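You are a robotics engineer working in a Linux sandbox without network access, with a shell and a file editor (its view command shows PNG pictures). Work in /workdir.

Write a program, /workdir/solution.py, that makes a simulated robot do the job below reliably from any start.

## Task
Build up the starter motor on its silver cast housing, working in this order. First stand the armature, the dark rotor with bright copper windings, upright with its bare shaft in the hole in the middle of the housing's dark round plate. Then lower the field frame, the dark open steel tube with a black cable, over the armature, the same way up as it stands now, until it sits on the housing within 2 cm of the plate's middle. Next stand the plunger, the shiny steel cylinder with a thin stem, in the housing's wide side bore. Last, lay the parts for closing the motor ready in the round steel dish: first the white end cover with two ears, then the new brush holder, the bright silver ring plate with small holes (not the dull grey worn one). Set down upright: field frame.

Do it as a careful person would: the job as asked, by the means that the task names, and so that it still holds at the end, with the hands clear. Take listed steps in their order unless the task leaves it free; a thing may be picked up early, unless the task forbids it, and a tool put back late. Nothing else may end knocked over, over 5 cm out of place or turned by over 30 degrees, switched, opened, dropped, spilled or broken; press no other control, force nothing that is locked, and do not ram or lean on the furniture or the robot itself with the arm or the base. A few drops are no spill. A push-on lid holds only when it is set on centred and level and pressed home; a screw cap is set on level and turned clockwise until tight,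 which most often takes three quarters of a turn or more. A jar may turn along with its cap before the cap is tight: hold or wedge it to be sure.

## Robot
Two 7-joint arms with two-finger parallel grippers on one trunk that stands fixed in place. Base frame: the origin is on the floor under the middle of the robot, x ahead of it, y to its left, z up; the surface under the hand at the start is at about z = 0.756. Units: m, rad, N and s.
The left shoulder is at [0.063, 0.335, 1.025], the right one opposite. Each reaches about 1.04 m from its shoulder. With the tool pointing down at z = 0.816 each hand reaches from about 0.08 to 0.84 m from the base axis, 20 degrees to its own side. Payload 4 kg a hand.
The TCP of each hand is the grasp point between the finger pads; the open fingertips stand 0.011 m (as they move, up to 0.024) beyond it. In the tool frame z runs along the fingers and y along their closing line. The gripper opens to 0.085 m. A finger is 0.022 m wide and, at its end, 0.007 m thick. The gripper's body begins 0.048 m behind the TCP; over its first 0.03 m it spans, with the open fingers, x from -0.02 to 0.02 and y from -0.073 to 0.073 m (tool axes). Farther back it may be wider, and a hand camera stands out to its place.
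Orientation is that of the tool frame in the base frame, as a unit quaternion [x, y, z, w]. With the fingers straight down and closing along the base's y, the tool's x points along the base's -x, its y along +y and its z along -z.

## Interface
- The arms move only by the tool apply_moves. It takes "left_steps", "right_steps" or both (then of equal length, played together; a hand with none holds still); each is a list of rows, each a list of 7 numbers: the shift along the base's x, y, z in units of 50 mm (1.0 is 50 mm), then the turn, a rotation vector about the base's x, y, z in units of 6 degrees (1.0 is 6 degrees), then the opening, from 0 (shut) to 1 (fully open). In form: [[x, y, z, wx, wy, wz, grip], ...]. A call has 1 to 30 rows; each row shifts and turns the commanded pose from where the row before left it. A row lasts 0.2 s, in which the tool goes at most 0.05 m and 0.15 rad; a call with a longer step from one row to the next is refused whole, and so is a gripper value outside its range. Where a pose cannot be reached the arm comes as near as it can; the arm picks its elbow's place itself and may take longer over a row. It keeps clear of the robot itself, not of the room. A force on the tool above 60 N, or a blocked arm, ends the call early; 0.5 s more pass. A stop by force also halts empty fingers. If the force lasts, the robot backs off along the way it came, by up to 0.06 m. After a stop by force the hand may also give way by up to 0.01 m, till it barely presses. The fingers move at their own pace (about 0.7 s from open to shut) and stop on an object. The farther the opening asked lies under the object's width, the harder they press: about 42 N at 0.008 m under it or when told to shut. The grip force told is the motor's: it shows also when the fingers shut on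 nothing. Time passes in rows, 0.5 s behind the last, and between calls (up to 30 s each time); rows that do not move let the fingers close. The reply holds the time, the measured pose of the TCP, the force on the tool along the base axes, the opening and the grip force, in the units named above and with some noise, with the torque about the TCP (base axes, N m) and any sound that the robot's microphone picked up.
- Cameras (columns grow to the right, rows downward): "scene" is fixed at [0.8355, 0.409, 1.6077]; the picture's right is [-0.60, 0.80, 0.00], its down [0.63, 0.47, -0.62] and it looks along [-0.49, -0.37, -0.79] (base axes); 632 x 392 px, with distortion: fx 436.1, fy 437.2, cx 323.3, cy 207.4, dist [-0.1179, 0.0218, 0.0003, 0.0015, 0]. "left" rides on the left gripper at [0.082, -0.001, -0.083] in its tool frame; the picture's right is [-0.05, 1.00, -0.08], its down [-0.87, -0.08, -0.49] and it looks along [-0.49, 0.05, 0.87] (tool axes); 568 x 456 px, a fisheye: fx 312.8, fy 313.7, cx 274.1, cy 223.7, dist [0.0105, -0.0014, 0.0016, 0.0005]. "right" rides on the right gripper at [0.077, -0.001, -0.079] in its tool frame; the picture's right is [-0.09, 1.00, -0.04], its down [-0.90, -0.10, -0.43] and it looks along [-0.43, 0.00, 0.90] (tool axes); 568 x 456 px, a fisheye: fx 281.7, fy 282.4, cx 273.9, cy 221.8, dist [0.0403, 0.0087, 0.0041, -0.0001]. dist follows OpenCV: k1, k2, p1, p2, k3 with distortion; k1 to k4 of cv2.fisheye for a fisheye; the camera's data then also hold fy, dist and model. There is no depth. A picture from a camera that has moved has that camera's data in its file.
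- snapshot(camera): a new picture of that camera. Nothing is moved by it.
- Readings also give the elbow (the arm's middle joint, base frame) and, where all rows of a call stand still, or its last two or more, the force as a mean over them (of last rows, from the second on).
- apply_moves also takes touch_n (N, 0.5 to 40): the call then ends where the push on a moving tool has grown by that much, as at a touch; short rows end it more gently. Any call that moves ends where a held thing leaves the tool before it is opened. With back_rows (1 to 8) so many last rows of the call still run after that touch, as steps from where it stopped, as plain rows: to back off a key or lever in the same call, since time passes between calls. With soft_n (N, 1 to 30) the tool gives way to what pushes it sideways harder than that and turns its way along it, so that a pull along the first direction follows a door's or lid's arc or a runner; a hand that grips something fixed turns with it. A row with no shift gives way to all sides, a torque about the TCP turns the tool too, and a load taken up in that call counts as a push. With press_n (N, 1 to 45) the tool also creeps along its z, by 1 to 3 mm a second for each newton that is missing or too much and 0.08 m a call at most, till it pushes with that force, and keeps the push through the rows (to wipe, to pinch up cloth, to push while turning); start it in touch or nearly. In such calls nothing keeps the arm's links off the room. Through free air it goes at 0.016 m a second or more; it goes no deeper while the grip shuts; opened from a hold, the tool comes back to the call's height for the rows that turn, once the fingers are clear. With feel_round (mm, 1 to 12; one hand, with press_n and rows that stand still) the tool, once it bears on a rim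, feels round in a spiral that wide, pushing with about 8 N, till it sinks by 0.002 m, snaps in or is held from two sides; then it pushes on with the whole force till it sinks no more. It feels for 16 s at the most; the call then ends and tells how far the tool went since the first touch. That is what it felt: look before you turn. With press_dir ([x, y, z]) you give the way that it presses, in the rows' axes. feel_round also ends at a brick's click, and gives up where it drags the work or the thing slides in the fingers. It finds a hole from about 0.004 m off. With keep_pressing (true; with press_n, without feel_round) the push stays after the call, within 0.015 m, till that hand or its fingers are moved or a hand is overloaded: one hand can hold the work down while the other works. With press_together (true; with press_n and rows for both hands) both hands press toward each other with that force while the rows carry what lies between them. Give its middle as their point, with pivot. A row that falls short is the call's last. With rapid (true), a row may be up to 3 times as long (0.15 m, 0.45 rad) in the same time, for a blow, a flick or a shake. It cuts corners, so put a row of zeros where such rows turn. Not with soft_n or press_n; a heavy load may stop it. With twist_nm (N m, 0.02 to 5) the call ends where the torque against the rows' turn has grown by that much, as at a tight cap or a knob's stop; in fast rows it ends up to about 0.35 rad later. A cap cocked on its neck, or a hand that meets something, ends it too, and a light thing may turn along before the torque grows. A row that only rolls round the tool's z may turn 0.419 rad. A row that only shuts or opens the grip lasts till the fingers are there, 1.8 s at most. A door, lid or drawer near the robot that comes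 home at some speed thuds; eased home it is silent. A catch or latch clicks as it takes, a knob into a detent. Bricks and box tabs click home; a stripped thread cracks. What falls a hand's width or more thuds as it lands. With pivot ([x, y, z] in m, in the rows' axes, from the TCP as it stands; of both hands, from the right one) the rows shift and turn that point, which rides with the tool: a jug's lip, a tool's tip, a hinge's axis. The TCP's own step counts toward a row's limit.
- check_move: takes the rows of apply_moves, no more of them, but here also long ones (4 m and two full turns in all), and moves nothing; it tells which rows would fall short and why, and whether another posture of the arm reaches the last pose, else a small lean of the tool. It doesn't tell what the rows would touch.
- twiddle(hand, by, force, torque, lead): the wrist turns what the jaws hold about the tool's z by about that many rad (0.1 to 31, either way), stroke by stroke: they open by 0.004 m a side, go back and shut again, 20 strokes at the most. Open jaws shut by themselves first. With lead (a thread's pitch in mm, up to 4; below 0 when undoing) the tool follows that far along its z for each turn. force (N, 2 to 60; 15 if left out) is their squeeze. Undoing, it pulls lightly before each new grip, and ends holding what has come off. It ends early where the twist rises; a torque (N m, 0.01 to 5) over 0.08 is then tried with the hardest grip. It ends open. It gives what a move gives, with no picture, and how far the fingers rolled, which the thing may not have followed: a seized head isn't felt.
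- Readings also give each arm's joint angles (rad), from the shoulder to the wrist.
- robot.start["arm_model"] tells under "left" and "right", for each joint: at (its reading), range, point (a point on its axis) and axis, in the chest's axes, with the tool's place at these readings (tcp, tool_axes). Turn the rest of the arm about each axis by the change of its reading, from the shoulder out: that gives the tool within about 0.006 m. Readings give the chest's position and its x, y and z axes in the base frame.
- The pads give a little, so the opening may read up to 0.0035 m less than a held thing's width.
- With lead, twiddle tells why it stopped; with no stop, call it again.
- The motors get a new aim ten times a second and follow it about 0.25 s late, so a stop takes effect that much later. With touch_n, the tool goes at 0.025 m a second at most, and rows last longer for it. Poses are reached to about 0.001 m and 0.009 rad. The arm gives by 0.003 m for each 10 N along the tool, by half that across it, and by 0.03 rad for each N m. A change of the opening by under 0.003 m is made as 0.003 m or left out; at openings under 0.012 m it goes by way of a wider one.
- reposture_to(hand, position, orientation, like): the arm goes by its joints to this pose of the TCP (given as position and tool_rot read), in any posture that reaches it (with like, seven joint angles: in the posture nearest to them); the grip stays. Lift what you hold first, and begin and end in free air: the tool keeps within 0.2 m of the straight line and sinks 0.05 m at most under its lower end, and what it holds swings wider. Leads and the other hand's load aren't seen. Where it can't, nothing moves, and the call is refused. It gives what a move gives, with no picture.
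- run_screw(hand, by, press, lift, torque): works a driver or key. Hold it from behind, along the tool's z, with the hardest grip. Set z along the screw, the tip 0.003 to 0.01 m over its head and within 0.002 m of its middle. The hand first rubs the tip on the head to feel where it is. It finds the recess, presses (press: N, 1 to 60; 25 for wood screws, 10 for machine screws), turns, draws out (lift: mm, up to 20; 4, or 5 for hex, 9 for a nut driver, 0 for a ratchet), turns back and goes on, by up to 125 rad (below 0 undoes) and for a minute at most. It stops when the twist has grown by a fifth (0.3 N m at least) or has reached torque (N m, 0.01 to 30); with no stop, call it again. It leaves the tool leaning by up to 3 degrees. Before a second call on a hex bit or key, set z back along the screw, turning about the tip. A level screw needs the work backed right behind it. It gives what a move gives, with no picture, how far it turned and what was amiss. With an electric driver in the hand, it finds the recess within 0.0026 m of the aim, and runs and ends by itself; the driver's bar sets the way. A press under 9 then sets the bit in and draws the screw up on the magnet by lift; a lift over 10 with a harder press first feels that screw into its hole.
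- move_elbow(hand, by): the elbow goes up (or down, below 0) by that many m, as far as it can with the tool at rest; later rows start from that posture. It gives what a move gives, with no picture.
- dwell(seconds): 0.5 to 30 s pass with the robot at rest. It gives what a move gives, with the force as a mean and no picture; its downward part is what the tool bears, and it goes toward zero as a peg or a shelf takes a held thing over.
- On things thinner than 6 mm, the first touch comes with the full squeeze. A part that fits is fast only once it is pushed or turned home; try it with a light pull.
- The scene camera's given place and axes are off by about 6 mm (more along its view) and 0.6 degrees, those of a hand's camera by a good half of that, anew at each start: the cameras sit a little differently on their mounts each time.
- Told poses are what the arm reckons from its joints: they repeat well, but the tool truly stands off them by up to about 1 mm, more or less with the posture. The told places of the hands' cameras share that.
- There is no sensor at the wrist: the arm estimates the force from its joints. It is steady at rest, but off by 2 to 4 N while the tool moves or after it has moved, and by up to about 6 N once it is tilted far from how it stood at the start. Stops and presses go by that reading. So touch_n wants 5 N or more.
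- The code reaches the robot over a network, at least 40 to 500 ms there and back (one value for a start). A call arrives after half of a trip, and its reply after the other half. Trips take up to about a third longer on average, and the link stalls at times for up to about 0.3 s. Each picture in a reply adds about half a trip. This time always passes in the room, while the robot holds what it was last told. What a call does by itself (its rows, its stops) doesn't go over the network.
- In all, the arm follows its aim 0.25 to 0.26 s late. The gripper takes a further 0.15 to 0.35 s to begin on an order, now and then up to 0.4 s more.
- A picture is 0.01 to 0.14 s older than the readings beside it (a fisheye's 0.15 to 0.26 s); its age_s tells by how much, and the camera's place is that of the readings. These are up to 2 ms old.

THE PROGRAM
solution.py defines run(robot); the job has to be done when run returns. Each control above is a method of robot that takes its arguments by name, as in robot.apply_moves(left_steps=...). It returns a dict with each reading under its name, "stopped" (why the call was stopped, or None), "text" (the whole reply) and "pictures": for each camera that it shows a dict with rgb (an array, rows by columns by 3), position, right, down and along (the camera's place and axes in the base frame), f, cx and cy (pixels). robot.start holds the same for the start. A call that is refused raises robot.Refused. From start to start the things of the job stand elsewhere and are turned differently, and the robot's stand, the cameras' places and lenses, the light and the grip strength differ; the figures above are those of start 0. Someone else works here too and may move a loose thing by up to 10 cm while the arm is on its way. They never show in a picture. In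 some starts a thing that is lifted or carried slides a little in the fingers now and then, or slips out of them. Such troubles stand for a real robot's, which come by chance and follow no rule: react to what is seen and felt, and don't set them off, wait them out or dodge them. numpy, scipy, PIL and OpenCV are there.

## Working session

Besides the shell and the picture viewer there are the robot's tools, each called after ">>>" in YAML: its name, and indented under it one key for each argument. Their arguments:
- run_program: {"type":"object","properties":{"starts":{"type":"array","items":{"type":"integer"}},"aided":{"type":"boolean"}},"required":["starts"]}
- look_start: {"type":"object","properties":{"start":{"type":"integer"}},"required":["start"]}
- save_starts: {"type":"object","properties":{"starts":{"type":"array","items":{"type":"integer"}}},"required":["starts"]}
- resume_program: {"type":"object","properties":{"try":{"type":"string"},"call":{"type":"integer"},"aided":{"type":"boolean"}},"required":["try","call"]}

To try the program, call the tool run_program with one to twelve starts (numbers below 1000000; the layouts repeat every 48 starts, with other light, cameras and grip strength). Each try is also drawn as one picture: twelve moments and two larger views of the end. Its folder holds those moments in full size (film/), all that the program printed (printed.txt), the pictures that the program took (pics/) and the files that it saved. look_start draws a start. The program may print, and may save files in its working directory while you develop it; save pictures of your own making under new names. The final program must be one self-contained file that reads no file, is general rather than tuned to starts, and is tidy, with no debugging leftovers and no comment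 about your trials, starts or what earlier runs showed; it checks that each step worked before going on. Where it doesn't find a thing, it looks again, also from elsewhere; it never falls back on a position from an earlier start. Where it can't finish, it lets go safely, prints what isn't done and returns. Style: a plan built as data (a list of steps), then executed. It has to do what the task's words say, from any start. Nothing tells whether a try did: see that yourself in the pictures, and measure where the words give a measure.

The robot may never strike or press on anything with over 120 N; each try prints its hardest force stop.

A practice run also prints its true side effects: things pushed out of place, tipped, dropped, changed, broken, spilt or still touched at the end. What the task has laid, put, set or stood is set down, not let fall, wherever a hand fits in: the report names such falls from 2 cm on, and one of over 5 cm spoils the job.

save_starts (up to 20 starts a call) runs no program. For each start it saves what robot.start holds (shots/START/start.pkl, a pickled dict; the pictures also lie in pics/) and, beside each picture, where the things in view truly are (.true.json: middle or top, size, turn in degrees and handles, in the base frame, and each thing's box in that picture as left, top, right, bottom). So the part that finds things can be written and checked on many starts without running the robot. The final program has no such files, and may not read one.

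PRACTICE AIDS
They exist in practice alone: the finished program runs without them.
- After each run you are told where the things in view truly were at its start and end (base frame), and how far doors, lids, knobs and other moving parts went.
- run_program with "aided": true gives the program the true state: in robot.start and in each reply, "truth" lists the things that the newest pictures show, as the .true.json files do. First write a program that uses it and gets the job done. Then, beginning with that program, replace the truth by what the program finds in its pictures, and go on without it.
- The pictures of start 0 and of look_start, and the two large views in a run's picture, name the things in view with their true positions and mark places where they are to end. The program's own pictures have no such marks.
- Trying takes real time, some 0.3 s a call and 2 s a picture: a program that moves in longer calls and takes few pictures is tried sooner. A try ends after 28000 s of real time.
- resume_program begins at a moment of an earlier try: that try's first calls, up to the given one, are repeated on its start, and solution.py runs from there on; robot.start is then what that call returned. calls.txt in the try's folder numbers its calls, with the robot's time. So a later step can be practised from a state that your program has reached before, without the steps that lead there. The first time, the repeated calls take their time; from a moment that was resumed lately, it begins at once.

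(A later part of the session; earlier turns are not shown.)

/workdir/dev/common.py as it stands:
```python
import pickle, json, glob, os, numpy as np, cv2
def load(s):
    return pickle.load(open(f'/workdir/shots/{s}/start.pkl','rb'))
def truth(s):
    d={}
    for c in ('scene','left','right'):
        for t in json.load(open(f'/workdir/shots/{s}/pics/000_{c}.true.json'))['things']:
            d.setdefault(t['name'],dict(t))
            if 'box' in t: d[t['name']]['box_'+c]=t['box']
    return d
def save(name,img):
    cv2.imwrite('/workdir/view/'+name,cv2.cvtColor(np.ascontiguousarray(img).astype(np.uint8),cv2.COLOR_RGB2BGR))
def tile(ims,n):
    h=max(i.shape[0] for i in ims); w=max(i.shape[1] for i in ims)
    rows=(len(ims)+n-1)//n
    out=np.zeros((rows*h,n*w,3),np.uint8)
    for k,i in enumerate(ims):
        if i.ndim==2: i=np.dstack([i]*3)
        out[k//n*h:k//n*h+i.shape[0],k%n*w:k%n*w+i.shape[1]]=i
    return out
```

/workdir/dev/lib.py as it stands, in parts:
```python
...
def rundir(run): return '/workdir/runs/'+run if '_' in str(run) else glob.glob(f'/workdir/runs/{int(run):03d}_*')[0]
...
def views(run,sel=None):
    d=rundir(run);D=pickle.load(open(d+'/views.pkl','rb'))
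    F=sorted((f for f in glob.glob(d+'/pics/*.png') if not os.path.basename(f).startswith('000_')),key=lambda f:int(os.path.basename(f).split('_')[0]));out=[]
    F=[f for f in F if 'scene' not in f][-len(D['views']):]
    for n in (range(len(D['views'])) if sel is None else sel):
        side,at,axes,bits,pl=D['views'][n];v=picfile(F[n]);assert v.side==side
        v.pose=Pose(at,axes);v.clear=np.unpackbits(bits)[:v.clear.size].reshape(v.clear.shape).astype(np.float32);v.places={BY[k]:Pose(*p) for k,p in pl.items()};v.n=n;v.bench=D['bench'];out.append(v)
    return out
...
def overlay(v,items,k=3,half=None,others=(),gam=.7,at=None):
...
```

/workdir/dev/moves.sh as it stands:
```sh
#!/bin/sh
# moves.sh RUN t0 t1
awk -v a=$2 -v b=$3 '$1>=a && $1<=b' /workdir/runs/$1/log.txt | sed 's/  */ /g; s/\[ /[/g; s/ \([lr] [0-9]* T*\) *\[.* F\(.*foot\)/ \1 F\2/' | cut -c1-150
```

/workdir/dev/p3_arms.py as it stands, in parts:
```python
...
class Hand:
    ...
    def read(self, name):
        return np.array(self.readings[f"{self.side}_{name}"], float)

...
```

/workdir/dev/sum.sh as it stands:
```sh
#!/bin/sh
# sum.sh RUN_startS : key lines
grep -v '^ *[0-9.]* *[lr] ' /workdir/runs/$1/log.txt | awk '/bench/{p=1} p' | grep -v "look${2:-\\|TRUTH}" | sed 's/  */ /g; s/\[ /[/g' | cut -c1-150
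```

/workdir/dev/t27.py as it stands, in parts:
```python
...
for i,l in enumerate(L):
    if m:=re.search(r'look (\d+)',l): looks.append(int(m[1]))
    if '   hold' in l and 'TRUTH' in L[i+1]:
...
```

>>> run_program:
  starts: [129,130,131,132,134,135,136,137]
  aided: true

```text
start 129: the program ran to its end; ended at 669 s after 323 calls; force stops 0; side effects: end cover was dropped, not set down; end cover was let fall 6 cm into its place; picture: runs/045_start129/film.png
truly, at the start (base frame, m): armature middle [0.461, -0.456, 0.864], turned 173.0 degrees; housing bearing bore top [0.549, -0.174, 0.798], turned -91.0 degrees; field frame middle [0.57, 0.053, 0.826], turned -87.0 degrees; field frame seat top [0.549, -0.174, 0.84], turned -91.0 degrees; solenoid plunger middle [0.414, -0.267, 0.77], turned -90.0 degrees; plunger bore top [0.508, -0.067, 0.776], turned -91.0 degrees; end cover middle [0.78, 0.325, 0.777], turned -111.0 degrees; screw dish top [0.476, 0.327, 0.772], turned 163.0 degrees; brush holder middle [0.377, 0.034, 0.768], turned -102.0 degrees; drive housing middle [0.532, -0.127, 0.801], turned -91.0 degrees; field lead middle [0.531, 0.0, 0.799]; number three carbon brush middle [0.381, 0.055, 0.767], slid to -0.0 (shut 0.0, open 0.007); number two carbon brush middle [0.397, 0.03, 0.767], slid to -0.0 (shut 0.0, open 0.007); number four carbon brush middle [0.356, 0.039, 0.767], slid to -0.0 (shut 0.0, open 0.007); number one carbon brush middle [0.372, 0.014, 0.767], slid to -0.0 (shut 0.0, open 0.007); shift lever middle [0.511, -0.076, 0.793], turned to -0.0 degrees (shut 0.0, open 25.0)
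truly, at the end (base frame, m): armature middle [0.549, -0.175, 0.904], turned -137.0 degrees; housing bearing bore top [0.549, -0.175, 0.798], turned -90.0 degrees; field frame middle [0.553, -0.181, 0.908], turned -55.0 degrees; field frame seat top [0.549, -0.175, 0.84], turned -90.0 degrees; solenoid plunger middle [0.506, -0.068, 0.827], turned -67.0 degrees; plunger bore top [0.506, -0.067, 0.776], turned -90.0 degrees; end cover middle [0.465, 0.339, 0.791], turned 26.0 degrees; screw dish top [0.476, 0.327, 0.772], turned 164.0 degrees; brush holder middle [0.488, 0.302, 0.799], turned -124.0 degrees; empty pail handle middle [0.546, 0.729, 0.899], turned to -0.0 degrees (shut 0.0, open 236.0); empty pail middle [0.543, 0.657, 0.87], turned 87.0 degrees; number four carbon brush middle [0.47, 0.309, 0.808], slid to -0.0 (shut 0.0, open 0.007); number three carbon brush middle [0.498, 0.318, 0.808], slid to -0.0 (shut 0.0, open 0.007); field lead middle [0.548, -0.246, 0.881]; steel parts dish middle [0.476, 0.327, 0.779], turned 164.0 degrees; number one carbon brush middle [0.477, 0.287, 0.789], slid to -0.0 (shut 0.0, open 0.007)
truly, parts that move: number three carbon brush slides from 0 (shut) to 7 (open) mm: -0 at the start, -0 to -0 on the way, -0 at the end; number two carbon brush slides from 0 (shut) to 7 (open) mm: -0 at the start, -0 to -0 on the way, -0 at the end; number four carbon brush slides from 0 (shut) to 7 (open) mm: -0 at the start, -0 to -0 on the way, -0 at the end; number one carbon brush slides from 0 (shut) to 7 (open) mm: -0 at the start, -0 to -0 on the way, -0 at the end; shift lever turns from 0 (shut) to 25 (open) degrees: -0 at the start, -0 to -0 on the way, -0 at the end; empty pail handle turns from 0 (shut) to 236 (open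) degrees: -0 at the start, -0 to -0 on the way, -0 at the end
stand the armature in the hole of the housing's plate: the armature has slipped from the fingers
done: stand the armature in the hole of the housing's plate
done: lower the field frame over the armature
done: stand the plunger in the side bore
lay the end cover in the dish: the end cover has slipped from the fingers
done: lay the end cover in the dish
done: lay the new brush holder in the dish

start 130: the program ran to its end; ended at 403 s after 190 calls; force stops 0; side effects: none; picture: runs/045_start130/film.png
truly, at the start (base frame, m): armature middle [0.49, -0.403, 0.866], turned -27.0 degrees; housing bearing bore top [0.555, -0.085, 0.801], turned -92.0 degrees; field frame middle [0.571, 0.138, 0.828], turned -87.0 degrees; field frame seat top [0.555, -0.085, 0.843], turned -92.0 degrees; solenoid plunger middle [0.42, -0.176, 0.772], turned -90.0 degrees; end cover middle [0.607, 0.269, 0.78], turned -12.0 degrees; screw dish top [0.474, 0.444, 0.775], turned 34.0 degrees; brush holder middle [0.421, 0.169, 0.77], turned 103.0 degrees; number one carbon brush middle [0.416, 0.189, 0.769], slid to -0.0 (shut 0.0, open 0.007); number four carbon brush middle [0.441, 0.174, 0.769], slid to -0.0 (shut 0.0, open 0.007); field lead middle [0.533, 0.085, 0.802]; drive housing middle [0.539, -0.037, 0.804], turned -92.0 degrees; shift lever middle [0.518, 0.013, 0.796], turned to -0.0 degrees (shut 0.0, open 25.0); steel parts dish middle [0.474, 0.444, 0.782], turned 34.0 degrees
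truly, at the end (base frame, m): armature middle [0.555, -0.086, 0.906], turned 4.0 degrees; housing bearing bore top [0.556, -0.086, 0.801], turned -92.0 degrees; field frame middle [0.559, -0.092, 0.91], turned -50.0 degrees; field frame seat top [0.556, -0.086, 0.843], turned -92.0 degrees; solenoid plunger middle [0.515, 0.022, 0.83], turned -67.0 degrees; plunger bore top [0.515, 0.023, 0.779], turned -92.0 degrees; end cover middle [0.465, 0.462, 0.794], turned -135.0 degrees; screw dish top [0.473, 0.445, 0.775], turned 34.0 degrees; brush holder middle [0.487, 0.422, 0.801], turned 67.0 degrees; empty pail middle [0.531, 0.695, 0.888], turned 102.0 degrees; empty pail handle middle [0.513, 0.776, 0.92], turned to -0.0 degrees (shut 0.0, open 236.0); number two carbon brush middle [0.468, 0.426, 0.809], slid to -0.0 (shut 0.0, open 0.007); number one carbon brush middle [0.494, 0.44, 0.809], slid to -0.0 (shut 0.0, open 0.007); number three carbon brush middle [0.479, 0.405, 0.791], slid to -0.0 (shut 0.0, open 0.007); number four carbon brush middle [0.505, 0.419, 0.791], slid to -0.0 (shut 0.0, open 0.007); steel parts dish middle [0.473, 0.445, 0.782], turned 34.0 degrees
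truly, parts that move: number one carbon brush slides from 0 (shut) to 7 (open) mm: -0 at the start, -0 to -0 on the way, -0 at the end; number four carbon brush slides from 0 (shut) to 7 (open) mm: -0 at the start, -0 to -0 on the way, -0 at the end; shift lever turns from 0 (shut) to 25 (open) degrees: -0 at the start, -0 to -0 on the way, -0 at the end; number two carbon brush slides from 0 (shut) to 7 (open) mm: -0 at the start, -0 to -0 on the way, -0 at the end; empty pail handle turns from 0 (shut) to 236 (open) degrees: -0 at the start, -0 to -0 on the way, -0 at the end; number three carbon brush slides from 0 (shut) to 7 (open) mm: -0 at the start, -0 to -0 on the way, -0 at the end
done: stand the armature in the hole of the housing's plate
done: lower the field frame over the armature
done: stand the plunger in the side bore
done: lay the end cover in the dish
done: lay the new brush holder in the dish

start 131: the program ran to its end; ended at 443 s after 207 calls; force stops 0; side effects: none; picture: runs/045_start131/film.png
truly, at the start (base frame, m): armature middle [0.453, -0.406, 0.858], turned -151.0 degrees; housing bearing bore top [0.608, -0.153, 0.792], turned -89.0 degrees; field frame middle [0.599, 0.105, 0.82], turned -32.0 degrees; field frame seat top [0.608, -0.153, 0.834], turned -89.0 degrees; solenoid plunger middle [0.477, -0.25, 0.764], turned -88.0 degrees; plunger bore top [0.563, -0.046, 0.77], turned -89.0 degrees; end cover middle [0.833, 0.398, 0.771], turned -66.0 degrees; screw dish top [0.499, 0.28, 0.766], turned -150.0 degrees; brush holder middle [0.452, 0.082, 0.762], turned -115.0 degrees; steel parts dish middle [0.499, 0.28, 0.773], turned -150.0 degrees; number three carbon brush middle [0.461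, 0.101, 0.761], slid to -0.0 (shut 0.0, open 0.007); number two carbon brush middle [0.471, 0.073, 0.761], slid to -0.0 (shut 0.0, open 0.007); number one carbon brush middle [0.443, 0.063, 0.761], slid to -0.0 (shut 0.0, open 0.007); field lead middle [0.621, 0.043, 0.794]; drive housing middle [0.589, -0.106, 0.795], turned -89.0 degrees
truly, at the end (base frame, m): armature middle [0.608, -0.153, 0.898], turned -121.0 degrees; housing bearing bore top [0.608, -0.153, 0.792], turned -89.0 degrees; field frame middle [0.614, -0.156, 0.902], turned -21.0 degrees; field frame seat top [0.608, -0.153, 0.834], turned -89.0 degrees; solenoid plunger middle [0.563, -0.046, 0.821], turned -67.0 degrees; plunger bore top [0.563, -0.046, 0.77], turned -89.0 degrees; end cover middle [0.49, 0.296, 0.785], turned -129.0 degrees; screw dish top [0.499, 0.28, 0.766], turned -149.0 degrees; brush holder middle [0.514, 0.256, 0.795], turned -145.0 degrees; empty pail handle middle [0.536, 0.716, 0.897], turned to -0.0 degrees (shut 0.0, open 236.0); empty pail middle [0.582, 0.657, 0.868], turned 128.0 degrees; number four carbon brush middle [0.504, 0.271, 0.806], slid to -0.0 (shut 0.0, open 0.007)
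truly, parts that move: number three carbon brush slides from 0 (shut) to 7 (open) mm: -0 at the start, -0 to -0 on the way, -0 at the end; number two carbon brush slides from 0 (shut) to 7 (open) mm: -0 at the start, -0 to -0 on the way, -0 at the end; number one carbon brush slides from 0 (shut) to 7 (open) mm: -0 at the start, -0 to -0 on the way, -0 at the end; shift lever turns from 0 (shut) to 25 (open) degrees: -0 at the start, -0 to -0 on the way, -0 at the end; empty pail handle turns from 0 (shut) to 236 (open) degrees: -0 at the start, -0 to -0 on the way, -0 at the end; number four carbon brush slides from 0 (shut) to 7 (open) mm: -0 at the start, -0 to -0 on the way, -0 at the end; impact wrench anvil turns from 0 (shut) to 360 (open) degrees: 0 at the start, 0 to 0 on the way, 0 at the end
done: stand the armature in the hole of the housing's plate
done: lower the field frame over the armature
done: stand the plunger in the side bore
done: lay the end cover in the dish
done: lay the new brush holder in the dish

start 132: the program ran to its end; ended at 448 s after 219 calls; force stops 0; side effects: none; picture: runs/045_start132/film.png
truly, at the start (base frame, m): armature middle [0.556, -0.344, 0.862], turned -57.0 degrees; housing bearing bore top [0.613, -0.079, 0.796], turned -89.0 degrees; field frame middle [0.623, 0.183, 0.824], turned -179.0 degrees; field frame seat top [0.613, -0.079, 0.838], turned -89.0 degrees; solenoid plunger middle [0.483, -0.178, 0.768], turned -87.0 degrees; end cover middle [0.685, 0.321, 0.775], turned -174.0 degrees; screw dish top [0.496, 0.419, 0.77], turned -76.0 degrees; brush holder middle [0.458, 0.134, 0.766], turned -126.0 degrees; field lead middle [0.571, 0.223, 0.798]; steel parts dish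 middle [0.496, 0.419, 0.777], turned -76.0 degrees; drive housing middle [0.594, -0.033, 0.799], turned -89.0 degrees
truly, at the end (base frame, m): armature middle [0.614, -0.079, 0.902], turned -13.0 degrees; housing bearing bore top [0.613, -0.079, 0.796], turned -88.0 degrees; field frame middle [0.607, -0.083, 0.906], turned -148.0 degrees; field frame seat top [0.613, -0.079, 0.838], turned -88.0 degrees; solenoid plunger middle [0.566, 0.027, 0.825], turned -66.0 degrees; end cover middle [0.485, 0.438, 0.789], turned -165.0 degrees; screw dish top [0.494, 0.422, 0.77], turned -76.0 degrees; brush holder middle [0.508, 0.398, 0.799], turned -151.0 degrees; number four carbon brush middle [0.499, 0.413, 0.81], slid to -0.0 (shut 0.0, open 0.007); number one carbon brush middle [0.489, 0.388, 0.798], slid to -0.0 (shut 0.0, open 0.007); number three carbon brush middle [0.526, 0.408, 0.798], slid to -0.0 (shut 0.0, open 0.007); empty pail middle [0.532, 0.753, 0.87], turned 99.0 degrees; empty pail handle middle [0.521, 0.825, 0.898], turned to -0.0 degrees (shut 0.0, open 236.0); steel parts dish middle [0.494, 0.422, 0.777], turned -76.0 degrees; number two carbon brush middle [0.516, 0.383, 0.787], slid to -0.0 (shut 0.0, open 0.007)
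truly, parts that move: number two carbon brush slides from 0 (shut) to 7 (open) mm: -0 at the start, -0 to -0 on the way, -0 at the end; shift lever turns from 0 (shut) to 25 (open) degrees: -0 at the start, -0 to -0 on the way, -0 at the end; number four carbon brush slides from 0 (shut) to 7 (open) mm: -0 at the start, -0 to -0 on the way, -0 at the end; number one carbon brush slides from 0 (shut) to 7 (open) mm: -0 at the start, -0 to -0 on the way, -0 at the end; empty pail handle turns from 0 (shut) to 236 (open) degrees: -0 at the start, -0 to -0 on the way, -0 at the end; number three carbon brush slides from 0 (shut) to 7 (open) mm: -0 at the start, -0 to -0 on the way, -0 at the end
done: stand the armature in the hole of the housing's plate
done: lower the field frame over the armature
done: stand the plunger in the side bore
lay the end cover in the dish: the end cover is not where it was
done: lay the end cover in the dish
done: lay the new brush holder in the dish

start 134: the program ran to its end; ended at 473 s after 215 calls; force stops 0; side effects: none; picture: runs/045_start134/film.png
truly, at the start (base frame, m): armature middle [0.506, -0.416, 0.869], turned -166.0 degrees; housing bearing bore top [0.619, -0.127, 0.804], turned -94.0 degrees; field frame middle [0.64, 0.134, 0.831], turned -27.0 degrees; field frame seat top [0.619, -0.127, 0.846], turned -94.0 degrees; solenoid plunger middle [0.48, -0.214, 0.775], turned -92.0 degrees; plunger bore top [0.582, -0.018, 0.782], turned -94.0 degrees; end cover middle [0.727, 0.284, 0.783], turned -97.0 degrees; screw dish top [0.56, 0.394, 0.778], turned 18.0 degrees; brush holder middle [0.531, 0.075, 0.773], turned 80.0 degrees; drive housing middle [0.604, -0.079, 0.807], turned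 -94.0 degrees; number four carbon brush middle [0.552, 0.071, 0.772], slid to -0.0 (shut 0.0, open 0.007); number one carbon brush middle [0.535, 0.096, 0.772], slid to -0.0 (shut 0.0, open 0.007); field lead middle [0.666, 0.075, 0.805]; steel parts dish middle [0.56, 0.394, 0.785], turned 18.0 degrees
truly, at the end (base frame, m): armature middle [0.618, -0.127, 0.909], turned -121.0 degrees; housing bearing bore top [0.618, -0.127, 0.804], turned -94.0 degrees; field frame middle [0.624, -0.133, 0.913], turned -40.0 degrees; field frame seat top [0.618, -0.127, 0.846], turned -94.0 degrees; solenoid plunger middle [0.582, -0.017, 0.833], turned -71.0 degrees; plunger bore top [0.583, -0.017, 0.782], turned -94.0 degrees; end cover middle [0.549, 0.412, 0.797], turned -135.0 degrees; screw dish top [0.56, 0.394, 0.778], turned 18.0 degrees; brush holder middle [0.573, 0.37, 0.807], turned 34.0 degrees; empty pail handle middle [0.517, 0.759, 0.926], turned to -0.0 degrees (shut 0.0, open 236.0); empty pail middle [0.595, 0.728, 0.893], turned 158.0 degrees; number two carbon brush middle [0.563, 0.385, 0.817], slid to -0.0 (shut 0.0, open 0.007); number three carbon brush middle [0.556, 0.359, 0.805], slid to -0.0 (shut 0.0, open 0.007); number one carbon brush middle [0.59, 0.383, 0.807], slid to -0.0 (shut 0.0, open 0.007); steel parts dish middle [0.56, 0.394, 0.785], turned 18.0 degrees; number four carbon brush middle [0.583, 0.357, 0.794], slid to -0.0 (shut 0.0, open 0.007)
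truly, parts that move: number four carbon brush slides from 0 (shut) to 7 (open) mm: -0 at the start, -0 to -0 on the way, -0 at the end; number one carbon brush slides from 0 (shut) to 7 (open) mm: -0 at the start, -0 to -0 on the way, -0 at the end; number three carbon brush slides from 0 (shut) to 7 (open) mm: -0 at the start, -0 to -0 on the way, -0 at the end; shift lever turns from 0 (shut) to 25 (open) degrees: -0 at the start, -0 to -0 on the way, -0 at the end; number two carbon brush slides from 0 (shut) to 7 (open) mm: -0 at the start, -0 to -0 on the way, -0 at the end; empty pail handle turns from 0 (shut) to 236 (open) degrees: -0 at the start, -0 to -0 on the way, -0 at the end
done: stand the armature in the hole of the housing's plate
done: lower the field frame over the armature
done: stand the plunger in the side bore
lay the end cover in the dish: the end cover is not where it was
done: lay the end cover in the dish
done: lay the new brush holder in the dish

start 135: the program ran to its end; ended at 702 s after 346 calls; force stops 0; side effects: end cover tipped; picture: runs/045_start135/film.png
truly, at the start (base frame, m): armature middle [0.409, -0.473, 0.875], turned 88.0 degrees; housing bearing bore top [0.557, -0.147, 0.809], turned -92.0 degrees; field frame middle [0.474, 0.153, 0.837], turned 176.0 degrees; field frame seat top [0.557, -0.147, 0.851], turned -92.0 degrees; solenoid plunger middle [0.422, -0.239, 0.781], turned -90.0 degrees; end cover middle [0.669, 0.243, 0.788], turned -89.0 degrees; screw dish top [0.439, 0.351, 0.783], turned 101.0 degrees; brush holder middle [0.412, 0.034, 0.779], turned -94.0 degrees; drive housing middle [0.541, -0.1, 0.812], turned -92.0 degrees; field lead middle [0.426, 0.197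, 0.811]; number three carbon brush middle [0.414, 0.055, 0.778], slid to -0.0 (shut 0.0, open 0.007)
truly, at the end (base frame, m): armature middle [0.557, -0.147, 0.915], turned 130.0 degrees; housing bearing bore top [0.557, -0.147, 0.809], turned -92.0 degrees; field frame middle [0.564, -0.141, 0.919], turned 42.0 degrees; field frame seat top [0.557, -0.147, 0.851], turned -92.0 degrees; solenoid plunger middle [0.517, -0.039, 0.838], turned -69.0 degrees; plunger bore top [0.517, -0.039, 0.787], turned -92.0 degrees; end cover middle [0.594, 0.285, 0.788], turned 163.0 degrees; screw dish top [0.439, 0.351, 0.783], turned 101.0 degrees; brush holder middle [0.412, 0.034, 0.779], turned -94.0 degrees; empty pail middle [0.557, 0.652, 0.889], turned 98.0 degrees; steel parts dish middle [0.439, 0.351, 0.79], turned 101.0 degrees; nut driver middle [0.632, 0.459, 0.785], turned -137.0 degrees
truly, parts that move: number three carbon brush slides from 0 (shut) to 7 (open) mm: -0 at the start, -0 to -0 on the way, -0 at the end; number four carbon brush slides from 0 (shut) to 7 (open) mm: -0 at the start, -0 to -0 on the way, -0 at the end; number two carbon brush slides from 0 (shut) to 7 (open) mm: -0 at the start, -0 to -0 on the way, -0 at the end; number one carbon brush slides from 0 (shut) to 7 (open) mm: -0 at the start, -0 to -0 on the way, -0 at the end; shift lever turns from 0 (shut) to 25 (open) degrees: -0 at the start, -0 to -0 on the way, -0 at the end; empty pail handle turns from 0 (shut) to 236 (open) degrees: -0 at the start, -0 to -0 on the way, -0 at the end
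done: stand the armature in the hole of the housing's plate
lower the field frame over the armature: the fingers met something on their way to the field frame
done: lower the field frame over the armature
done: stand the plunger in the side bore
lay the end cover in the dish: the end cover has slipped from the fingers
lay the end cover in the dish: the end cover is not where it was
lay the end cover in the dish: the fingers did not close on the end cover
lay the end cover in the dish: the end cover is not where it was
lay the end cover in the dish: the end cover is not where it was
lay the end cover in the dish: the fingers did not close on the end cover
lay the end cover in the dish: the end cover is not where it was
lay the end cover in the dish: the fingers did not close on the end cover
giving up: it did not work in 8 attempts
not done: lay the end cover in the dish
not done: lay the new brush holder in the dish

start 136: the program ran to its end; ended at 540 s after 275 calls; force stops 0; side effects: none; picture: runs/045_start136/film.png
truly, at the start (base frame, m): armature middle [0.452, -0.2, 0.862], turned 25.0 degrees; housing bearing bore top [0.553, -0.025, 0.797], turned -83.0 degrees; field frame middle [0.533, 0.251, 0.824], turned -83.0 degrees; field frame seat top [0.553, -0.025, 0.839], turned -83.0 degrees; solenoid plunger middle [0.432, -0.136, 0.768], turned -82.0 degrees; plunger bore top [0.497, 0.076, 0.775], turned -83.0 degrees; end cover middle [0.583, 0.416, 0.776], turned -88.0 degrees; screw dish top [0.375, 0.422, 0.771], turned 53.0 degrees; brush holder middle [0.382, 0.175, 0.766], turned -31.0 degrees; drive housing middle [0.529, 0.019, 0.8], turned -83.0 degrees; shift lever middle [0.501, 0.066, 0.792], turned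 to -0.0 degrees (shut 0.0, open 25.0); field lead middle [0.499, 0.196, 0.798]; number two carbon brush middle [0.393, 0.193, 0.765], slid to -0.0 (shut 0.0, open 0.007); number three carbon brush middle [0.364, 0.185, 0.765], slid to -0.0 (shut 0.0, open 0.007); steel parts dish middle [0.375, 0.422, 0.778], turned 53.0 degrees
truly, at the end (base frame, m): armature middle [0.552, -0.026, 0.902], turned 42.0 degrees; housing bearing bore top [0.553, -0.026, 0.797], turned -83.0 degrees; field frame middle [0.559, -0.029, 0.906], turned -35.0 degrees; field frame seat top [0.553, -0.026, 0.839], turned -83.0 degrees; solenoid plunger middle [0.497, 0.075, 0.826], turned -59.0 degrees; plunger bore top [0.496, 0.075, 0.775], turned -83.0 degrees; end cover middle [0.366, 0.44, 0.79], turned -169.0 degrees; screw dish top [0.375, 0.423, 0.771], turned 53.0 degrees; brush holder middle [0.389, 0.4, 0.8], turned -60.0 degrees; number three carbon brush middle [0.38, 0.415, 0.811], slid to -0.0 (shut 0.0, open 0.007); empty pail handle middle [0.329, 0.79, 0.91], turned to -0.0 degrees (shut 0.0, open 236.0); number two carbon brush middle [0.407, 0.411, 0.799], slid to -0.0 (shut 0.0, open 0.007); empty pail middle [0.404, 0.766, 0.879], turned 163.0 degrees; number four carbon brush middle [0.37, 0.39, 0.799], slid to -0.0 (shut 0.0, open 0.007); number one carbon brush middle [0.397, 0.385, 0.787], slid to -0.0 (shut 0.0, open 0.007); steel parts dish middle [0.375, 0.423, 0.778], turned 53.0 degrees
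truly, parts that move: shift lever turns from 0 (shut) to 25 (open) degrees: -0 at the start, -0 to -0 on the way, -0 at the end; number two carbon brush slides from 0 (shut) to 7 (open) mm: -0 at the start, -0 to -0 on the way, -0 at the end; number three carbon brush slides from 0 (shut) to 7 (open) mm: -0 at the start, -0 to -0 on the way, -0 at the end; number four carbon brush slides from 0 (shut) to 7 (open) mm: -0 at the start, -0 to -0 on the way, -0 at the end; empty pail handle turns from 0 (shut) to 236 (open) degrees: -0 at the start, -0 to -0 on the way, -0 at the end; number one carbon brush slides from 0 (shut) to 7 (open) mm: -0 at the start, -0 to -0 on the way, -0 at the end
done: stand the armature in the hole of the housing's plate
done: lower the field frame over the armature
done: stand the plunger in the side bore
lay the end cover in the dish: the end cover has slipped from the fingers
done: lay the end cover in the dish
done: lay the new brush holder in the dish

start 137: the program ran to its end; ended at 593 s after 277 calls; force stops 0; side effects: none; picture: runs/045_start137/film.png
truly, at the start (base frame, m): armature middle [0.613, -0.277, 0.866], turned 177.0 degrees; housing bearing bore top [0.6, -0.035, 0.8], turned -85.0 degrees; field frame middle [0.589, 0.217, 0.828], turned -57.0 degrees; field frame seat top [0.6, -0.035, 0.842], turned -85.0 degrees; solenoid plunger middle [0.476, -0.141, 0.771], turned -84.0 degrees; plunger bore top [0.547, 0.068, 0.778], turned -85.0 degrees; end cover middle [0.62, 0.374, 0.779], turned 78.0 degrees; screw dish top [0.459, 0.436, 0.774], turned 109.0 degrees; brush holder middle [0.446, 0.193, 0.77], turned -23.0 degrees; number two carbon brush middle [0.454, 0.212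, 0.769], slid to -0.0 (shut 0.0, open 0.007); number four carbon brush middle [0.438, 0.174, 0.769], slid to -0.0 (shut 0.0, open 0.007); field lead middle [0.582, 0.153, 0.801]; steel parts dish middle [0.459, 0.436, 0.781], turned 109.0 degrees; drive housing middle [0.578, 0.01, 0.803], turned -85.0 degrees; wire brush middle [0.626, -0.87, 0.78], turned 5.0 degrees
truly, at the end (base frame, m): armature middle [0.6, -0.034, 0.906], turned -166.0 degrees; housing bearing bore top [0.6, -0.035, 0.8], turned -85.0 degrees; field frame middle [0.607, -0.04, 0.91], turned -30.0 degrees; field frame seat top [0.6, -0.035, 0.842], turned -85.0 degrees; solenoid plunger middle [0.547, 0.068, 0.829], turned -63.0 degrees; plunger bore top [0.547, 0.068, 0.778], turned -85.0 degrees; end cover middle [0.449, 0.453, 0.793], turned 15.0 degrees; screw dish top [0.458, 0.436, 0.774], turned 109.0 degrees; brush holder middle [0.472, 0.413, 0.8], turned -17.0 degrees; number three carbon brush middle [0.454, 0.419, 0.808], slid to -0.0 (shut 0.0, open 0.007); number two carbon brush middle [0.481, 0.43, 0.808], slid to -0.0 (shut 0.0, open 0.007); empty pail middle [0.46, 0.784, 0.885], turned 90.0 degrees; number four carbon brush middle [0.463, 0.397, 0.79], slid to -0.0 (shut 0.0, open 0.007); number one carbon brush middle [0.49, 0.408, 0.79], slid to -0.0 (shut 0.0, open 0.007); steel parts dish middle [0.458, 0.436, 0.781], turned 109.0 degrees
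truly, parts that move: number two carbon brush slides from 0 (shut) to 7 (open) mm: -0 at the start, -0 to -0 on the way, -0 at the end; number four carbon brush slides from 0 (shut) to 7 (open) mm: -0 at the start, -0 to -0 on the way, -0 at the end; shift lever turns from 0 (shut) to 25 (open) degrees: -0 at the start, -0 to -0 on the way, -0 at the end; number three carbon brush slides from 0 (shut) to 7 (open) mm: -0 at the start, -0 to -0 on the way, -0 at the end; number one carbon brush slides from 0 (shut) to 7 (open) mm: -0 at the start, -0 to -0 on the way, -0 at the end; empty pail handle turns from 0 (shut) to 236 (open) degrees: -0 at the start, -0 to -0 on the way, -0 at the end
stand the armature in the hole of the housing's plate: the armature could not be brought to the housing as it was held
done: stand the armature in the hole of the housing's plate
done: lower the field frame over the armature
done: stand the plunger in the side bore
lay the end cover in the dish: stopped in row 9 (left hand): the held thing left the tool; the commanded pose is now the measured one
done: lay the end cover in the dish
lay the new brush holder in the dish: stopped in row 6 (left hand): the held thing left the tool; the commanded pose is now the measured one
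done: lay the new brush holder in the dish
```

```bash
cd /workdir/dev; for s in 129 135 136 137; do echo == $s; awk '/STEP 3/{p=1} p&&/GRIP/{q=1} q{print} q&&/TROUBLE/{exit}' ../runs/045_start$s/log.txt | grep -v " look" | sed 's/  */ /g; s/\[ /[/g' | cut -c1-175; done
```

```text
== 129
 562.5 GRIP end cover left 33 -20 270 [773. 327.6 810.9] z[18.3 -7. -53.8] x-21 0.3s
 562.5 confirm end cover [0.83] [0.1 -0.5 -0. ]
 562.5 TRUTH end cover [0.78, 0.325, 0.777] -111.0 0 [0.758, 0.796]
 564.7 l 5 [772.7 326.6 859.9] z[18.1 -6.8 -53.9] x-21 F [3.7 -1.9 -0.2] w63.9 e2/53 
 568.2 l 13 T [772.7 326.6 810. ] z[18.1 -6.9 -53.9] x-21 F [2.7 -1.9 -2.1] w63.9 e3/51 
 569.5 l 3 [773.2 327.8 811.5] z[18.5 -7.2 -53.8] x-22 F [3.1 0.6 -3.9] w63.9 e3/51 
 571.5 l 4 [773.2 327.8 811.3] z[18.5 -7.2 -53.8] x-22 F [3.1 0.6 -3.9] w42.0 e3/51 
 573.5 l 4 [773.2 327.7 811.4] z[18.5 -7.2 -53.8] x-22 F [3. 0.5 -3.6] w36.0 e3/51 
 576.2 l 10 [773.4 327.5 840.9] z[18.5 -7.2 -53.8] x-22 F [3.5 -3. -4.6] w36.0 e3/52 
 582.6 TROUBLE the end cover has slipped from the fingers [469.9 343.2 842.3] []
== 135
 374.0 GRIP end cover left 31 0 270 [667.8 243. 816. ] z[0. 0. -57.3] x0 0.3s
 374.0 confirm end cover [0.8] [0.6 0.6 -0. ]
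 374.0 TRUTH end cover [0.669, 0.243, 0.788] -89.0 0 [0.769, 0.807]
 375.7 l 5 [668.8 244. 864.4] z[-0. -0.3 -57.3] x-0 F [-0.3 -1.1 -0.7] w64.0 e2/54 
 378.8 l 13 T [668.6 243.4 816.2] z[-0.2 0.2 -57.3] x-0 F [-0.8 -0.4 0.3] w63.7 e2/52 
 380.0 l 3 [668.9 243.6 816.8] z[0.3 0.3 -57.3] x0 F [-0.6 -0.2 -0.4] w64.0 e2/52 
 381.8 l 4 [668.5 244.3 816.9] z[0.5 -0.1 -57.3] x0 F [0.3 -0.8 -0.6] w42.0 e2/52 
 383.5 l 4 [668.5 244.4 816.9] z[0.5 -0.2 -57.3] x0 F [0.6 -0.6 -0.5] w36.0 e2/52 
 386.1 l 10 [668.1 244. 846.2] z[0.5 -0.1 -57.3] x0 F [-0.6 -0.5 -0.3] w36.0 e2/53 
 387.8 TROUBLE the end cover has slipped from the fingers [641.9 256.3 849.3] []
== 136
 413.7 GRIP end cover left 31 0 270 [583.3 415.9 804.1] z[0. 0. -57.3] x3 0.3s
 413.7 confirm end cover [0.83] [-0.4 -0.9 -0. ]
 413.7 TRUTH end cover [0.583, 0.416, 0.776] -88.0 0 [0.757, 0.795]
 415.6 l 5 [582.7 414.3 852.5] z[-0. 0.2 -57.3] x3 F [1. -1.4 -0.5] w63.7 e3/59 
 418.8 l 13 T [582.8 415.8 804. ] z[0.3 0. -57.3] x3 F [-0.3 -1.7 -0.2] w63.7 e3/57 
 420.1 l 3 [583.1 415.1 804.8] z[-0.3 -0.2 -57.3] x3 F [-0.6 -1.8 0.1] w63.7 e3/56 
 421.9 l 4 [583.1 415.2 804.8] z[-0.3 -0.2 -57.3] x3 F [-0.6 -1.8 0.1] w41.6 e3/56 
 423.9 l 4 [583.1 415.1 804.9] z[-0.3 -0.2 -57.3] x3 F [-1. -1.8 1. ] w35.9 e3/56 
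 426.6 l 10 [583.4 415. 835.2] z[-0.3 -0.2 -57.3] x3 F [-0.2 -2. -0.6] w35.9 e3/58 
 427.9 TROUBLE the end cover has slipped from the fingers [583.6 414.9 831.7] []
== 137
 407.8 GRIP end cover left 31 0 270 [620. 373.5 808.8] z[-0. -0. -57.3] x-12 0.3s
 407.8 confirm end cover [0.86] [0.1 -0.2 -0. ]
 407.8 TRUTH end cover [0.62, 0.374, 0.779] 78.0 0 [0.76, 0.798]
 409.9 l 5 [620.1 372.9 857.8] z[0.2 -0.1 -57.3] x-12 F [-0.7 0.2 -0.2] w64.0 e2/57 
 413.3 l 13 T [620.3 373.3 808.1] z[0.1 -0.1 -57.3] x-12 F [-0.1 0.9 1. ] w64.0 e2/55 
 414.6 l 3 [620.2 373.3 809.1] z[-0.2 0.3 -57.3] x-12 F [0.6 -0.1 0.4] w64.0 e2/55 
 416.6 l 4 [620.2 373.3 809.1] z[-0.2 0.3 -57.3] x-12 F [0.7 -0.1 0.4] w41.9 e2/55 
 418.7 l 4 [620.2 373.3 809. ] z[-0.2 0.3 -57.3] x-12 F [1. 0.1 0.3] w35.8 e2/55 
 420.9 l 10 [620.1 372.8 839.3] z[-0.2 0.3 -57.3] x-12 F [0.8 0. -1.2] w21.1 e2/56 stopped in row 9 (left hand): the held thing left the tool; the commanded pose is now the me
 420.9 TROUBLE stopped in row 9 (left hand): the held thing left the tool; the commanded pose is now the measured one []
```

```bash
cd /workdir/dev; grep -H "GRIP brush holder .* 7 180" ../runs/0*/log.txt | sed 's/.*runs.//' | cut -c1-100; for s in 135; do ./sum.sh 045_start$s " " | awk '/STEP 1/{p=1} /STEP 2/{p=0} /slipped/{p=1} p' | head -36; done; ./sum.sh 045_start137 " " | awk '/STEP 1/{exit} 1'; ./moves.sh 045_start137 100 125
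```

```text
032_start5/log.txt: 493.0 GRIP brush holder left 7 180 [431.4 197.7 771.3] z[  0.   -0.  -57.3] x-21
 163.4 STEP 1 field frame call 83
 178.4 GRIP field frame left 105 -48 -50 [479.6 149.7 876.1] z[26.2 33.6 -38.3] x52 0.6s
 178.4 confirm field frame [0.62] [0.8 1.7 0. ]
 178.4 TRUTH field frame [0.474, 0.153, 0.837] 176.0 0 [0.769, 0.904]
 181.9 TROUBLE the fingers met something on their way to the field frame []
 187.6 SEARCH field frame
 204.1 settle grease tin False [0.0, 0.0, 0.0, 0.0, 0.0, 0.0] 0.0s
 204.1 settle field frame [481.2 152.8 768.5] z[0. -0. 57.3] x150 [0.79, 0.76, 0.43, 0.39, 0.39, 0.38] 3.8s
 204.1 TRUTH field frame [0.474, 0.153, 0.837] 176.0 0 [0.769, 0.904]
 217.4 GRIP field frame right 105 -48 -50 [481.7 150. 876.1] z[-7.4 41.9 -38.3] x100 0.5s
 217.4 confirm field frame [0.69] [0.8 -1.5 0. ]
 217.4 TRUTH field frame [0.474, 0.153, 0.837] 176.0 0 [0.769, 0.904]
 246.4 confirm housing [0.64] [-0.3 1. 0. ]
 246.4 TRUTH field frame seat [0.557, -0.147, 0.851] -92.0
 246.4 hold [-77.7 0.5 74.2] z[42.5 -0.1 -38.4] x-61 -> [-73.8 0.8 83.4] z[39.2 -0.1 -41.8] x-59 [0.78, 0.78, 0.77, 0.72, 0.72, 0.62]
 246.4 TRUTH field frame [0.566, -0.145, 1.12] 42.0 5 [1.049, 1.191]
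 250.8 confirm housing [0.76] [-0.1 0. 0. ]
 250.8 TRUTH field frame seat [0.557, -0.147, 0.851] -92.0
 250.8 hold [-73.8 0.8 83.4] z[39.2 -0.1 -41.8] x-59 -> [-73.9 1. 83.4] z[39.2 -0.1 -41.8] x-59 [0.79, 0.79, 0.76, 0.76, 0.68, 0.64]
 250.8 TRUTH field frame [0.564, -0.142, 1.097] 42.0 0 [1.029, 1.165]
 273.4 settle field frame [556.4 -142.6 851.8] z[0.1 -1.7 57.3] x15 [0.9, 0.55, 0.44, 0.43, 0.42, 0.37] 0.4s
 273.4 TRUTH field frame [0.564, -0.141, 0.919] 42.0 0 [0.851, 0.986]
 273.4 ERROR field frame 0.3
 387.8 TROUBLE the end cover has slipped from the fingers [641.9 256.3 849.3] []
 393.5 SEARCH end cover
 407.6 settle grease tin False [0.51, 0.5, 0.5, 0.5, 0.5, 0.5] 0.2s
 407.6 settle end cover [590.6 285.6 800.4] z[4.7 -4.9 56.9] x163 [0.69, 0.68, 0.67, 0.66, 0.66, 0.65] 5.6s
 407.6 TRUTH end cover [0.594, 0.285, 0.788] 163.0 180 [0.769, 0.807]
 423.1 GRIP end cover left 31 0 180 [594.5 281.5 847.6] z[-4.7 4.9 -56.9] x-17 0.3s
 423.1 TROUBLE the end cover is not where it was [0.31]
 423.1 SEARCH end cover
 441.3 settle grease tin False [0.0, 0.0, 0.0, 0.0, 0.0, 0.0] 0.0s
 441.3 settle end cover [592.7 284.8 787.1] z[-2.7 2.6 57.2] x165 [0.69, 0.69, 0.69, 0.68, 0.67, 0.67] 5.5s
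 441.3 TRUTH end cover [0.594, 0.285, 0.788] 163.0 180 [0.769, 0.807]
 458.9 GRIP end cover left 31 0 180 [590.4 287. 834.4] z[2.7 -2.6 -57.2] x-15 0.4s
 458.9 confirm end cover [0.53] [0. -0.2 0. ]
 60.6 bench 0.7613482186779329
 60.6 STEP 0 armature call 33
 95.6 GRIP armature right 184 0 0 [613. -276.8 958.3] z[0. -0. -57.3] x-0 1.3s
 95.6 confirm armature [0.74] [0.7 -0.7 -0. ]
 95.6 TRUTH armature [0.613, -0.277, 0.866] 177.0 0 [0.76, 0.971]
 131.7 TROUBLE the armature could not be brought to the housing as it was held []
 131.7 SEARCH armature
 146.2 settle grease tin [822.2 -314.2 761.3] z[0. -0. 57.3] x0 [0.91, 0.91, 0.91, 0.91, 0.87, 0.2] 0.2s
 146.2 TRUTH grease tin [0.823, -0.315, 0.804] -85.0 0 [0.76, 0.848]
 146.2 settle armature [615.3 -278.3 761.3] z[-0. -0. 57.3] x-0 [0.74, 0.32, 0.32, 0.32, 0.31, 0.31] 2.6s
 146.2 TRUTH armature [0.616, -0.279, 0.866] 176.0 0 [0.76, 0.971]
 164.3 GRIP armature right 184 0 45 [615.3 -278.3 958.3] z[0. 0. -57.3] x45 1.1s
 164.3 confirm armature [0.74] [1.3 -0.7 -0. ]
 164.3 TRUTH armature [0.616, -0.279, 0.866] 176.0 0 [0.76, 0.971]
 190.7 confirm housing [0.75] [-0.7 -0.2 -0. ]
 190.7 TRUTH field frame seat [0.6, -0.035, 0.842] -85.0
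 190.7 hold [-0.3 -1.1 196.7] z[0.2 0.3 -57.3] x45 -> [0.7 -1.1 198.4] z[-0.6 0.3 -57.3] x45 [0.76, 0.76, 0.47, 0.47, 0.46, 0.45]
 190.7 TRUTH armature [0.6, -0.035, 0.978] -168.0 0 [0.872, 1.084]
 190.7 pilot [-0. -0.1 0. ] [0.81] seat [598.9 -34.7 761.3]
 228.9 settle armature [597.9 -34.7 801.5] z[0.4 0.2 57.3] x15 [0.57, 0.42, 0.41, 0.4, 0.35, 0.35] 0.5s
 228.9 TRUTH armature [0.6, -0.034, 0.906] -166.0 0 [0.8, 1.011]
 228.9 ERROR armature 0.09
 101.1 r 13 T [614. -277.9 957.8] z[-0.1 0.2 -57.3] x0 F [0.4 -1.4 0.1] w60.2 e1/60 
 102.4 r 3 [613.4 -277.5 958.2] z[-0.1 -0.2 -57.3] x-0 F [-0.1 -1.4 0. ] w60.5 e1/60 
 104.5 r 4 [613.4 -277.5 958.2] z[-0.1 -0.2 -57.3] x-0 F [-0.1 -1.4 0.1] w37.1 e1/60 
 106.8 r 4 [613.5 -277.4 958.3] z[-0.1 -0.2 -57.3] x-0 F [-0.3 -0.6 -0.1] w32.0 e1/60 
 109.6 r 10 [613.7 -276.9 984.3] z[-0.2 -0.2 -57.3] x-0 F [0.3 -0.4 -8. ] w26.9 e1/61 
 116.1 r 24  F [0.1 -1.8 -13.5] w26.9 e1/55 foot [600.4 -35.3 878.6] z[-0.1 -0.1 57.3] x60 
 121.3 r 21  F [0.2 -0.2 -11.4] w26.9 e1/61 foot [611.3 -277.5 826.2] z[0.2 -0. 57.3] x-0 
 124.6 r 15 T F [-0.4 -2.5 -7.1] w26.9 e1/61 foot [612.2 -277.7 786.4] z[0.2 0. 57.3] x0 touch
```

```bash
cd /workdir/dev; cat > t29.py <<'E'
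from lib import *
import re
run='045_start135';L=open(rundir(run)+'/log.txt').read();ns=[int(n) for n in re.findall(r'look (\d+)',L[L.index('slipped'):])][:4];print(ns)
V=views(run,ns);at=np.array([.6,.28,V[0].bench+.02])
save('a.png',tile([overlay(v,[],k=4,half=100,at=at) for v in V],2))
E
python3 t29.py
```

```text
[44, 45, 46, 47]
```

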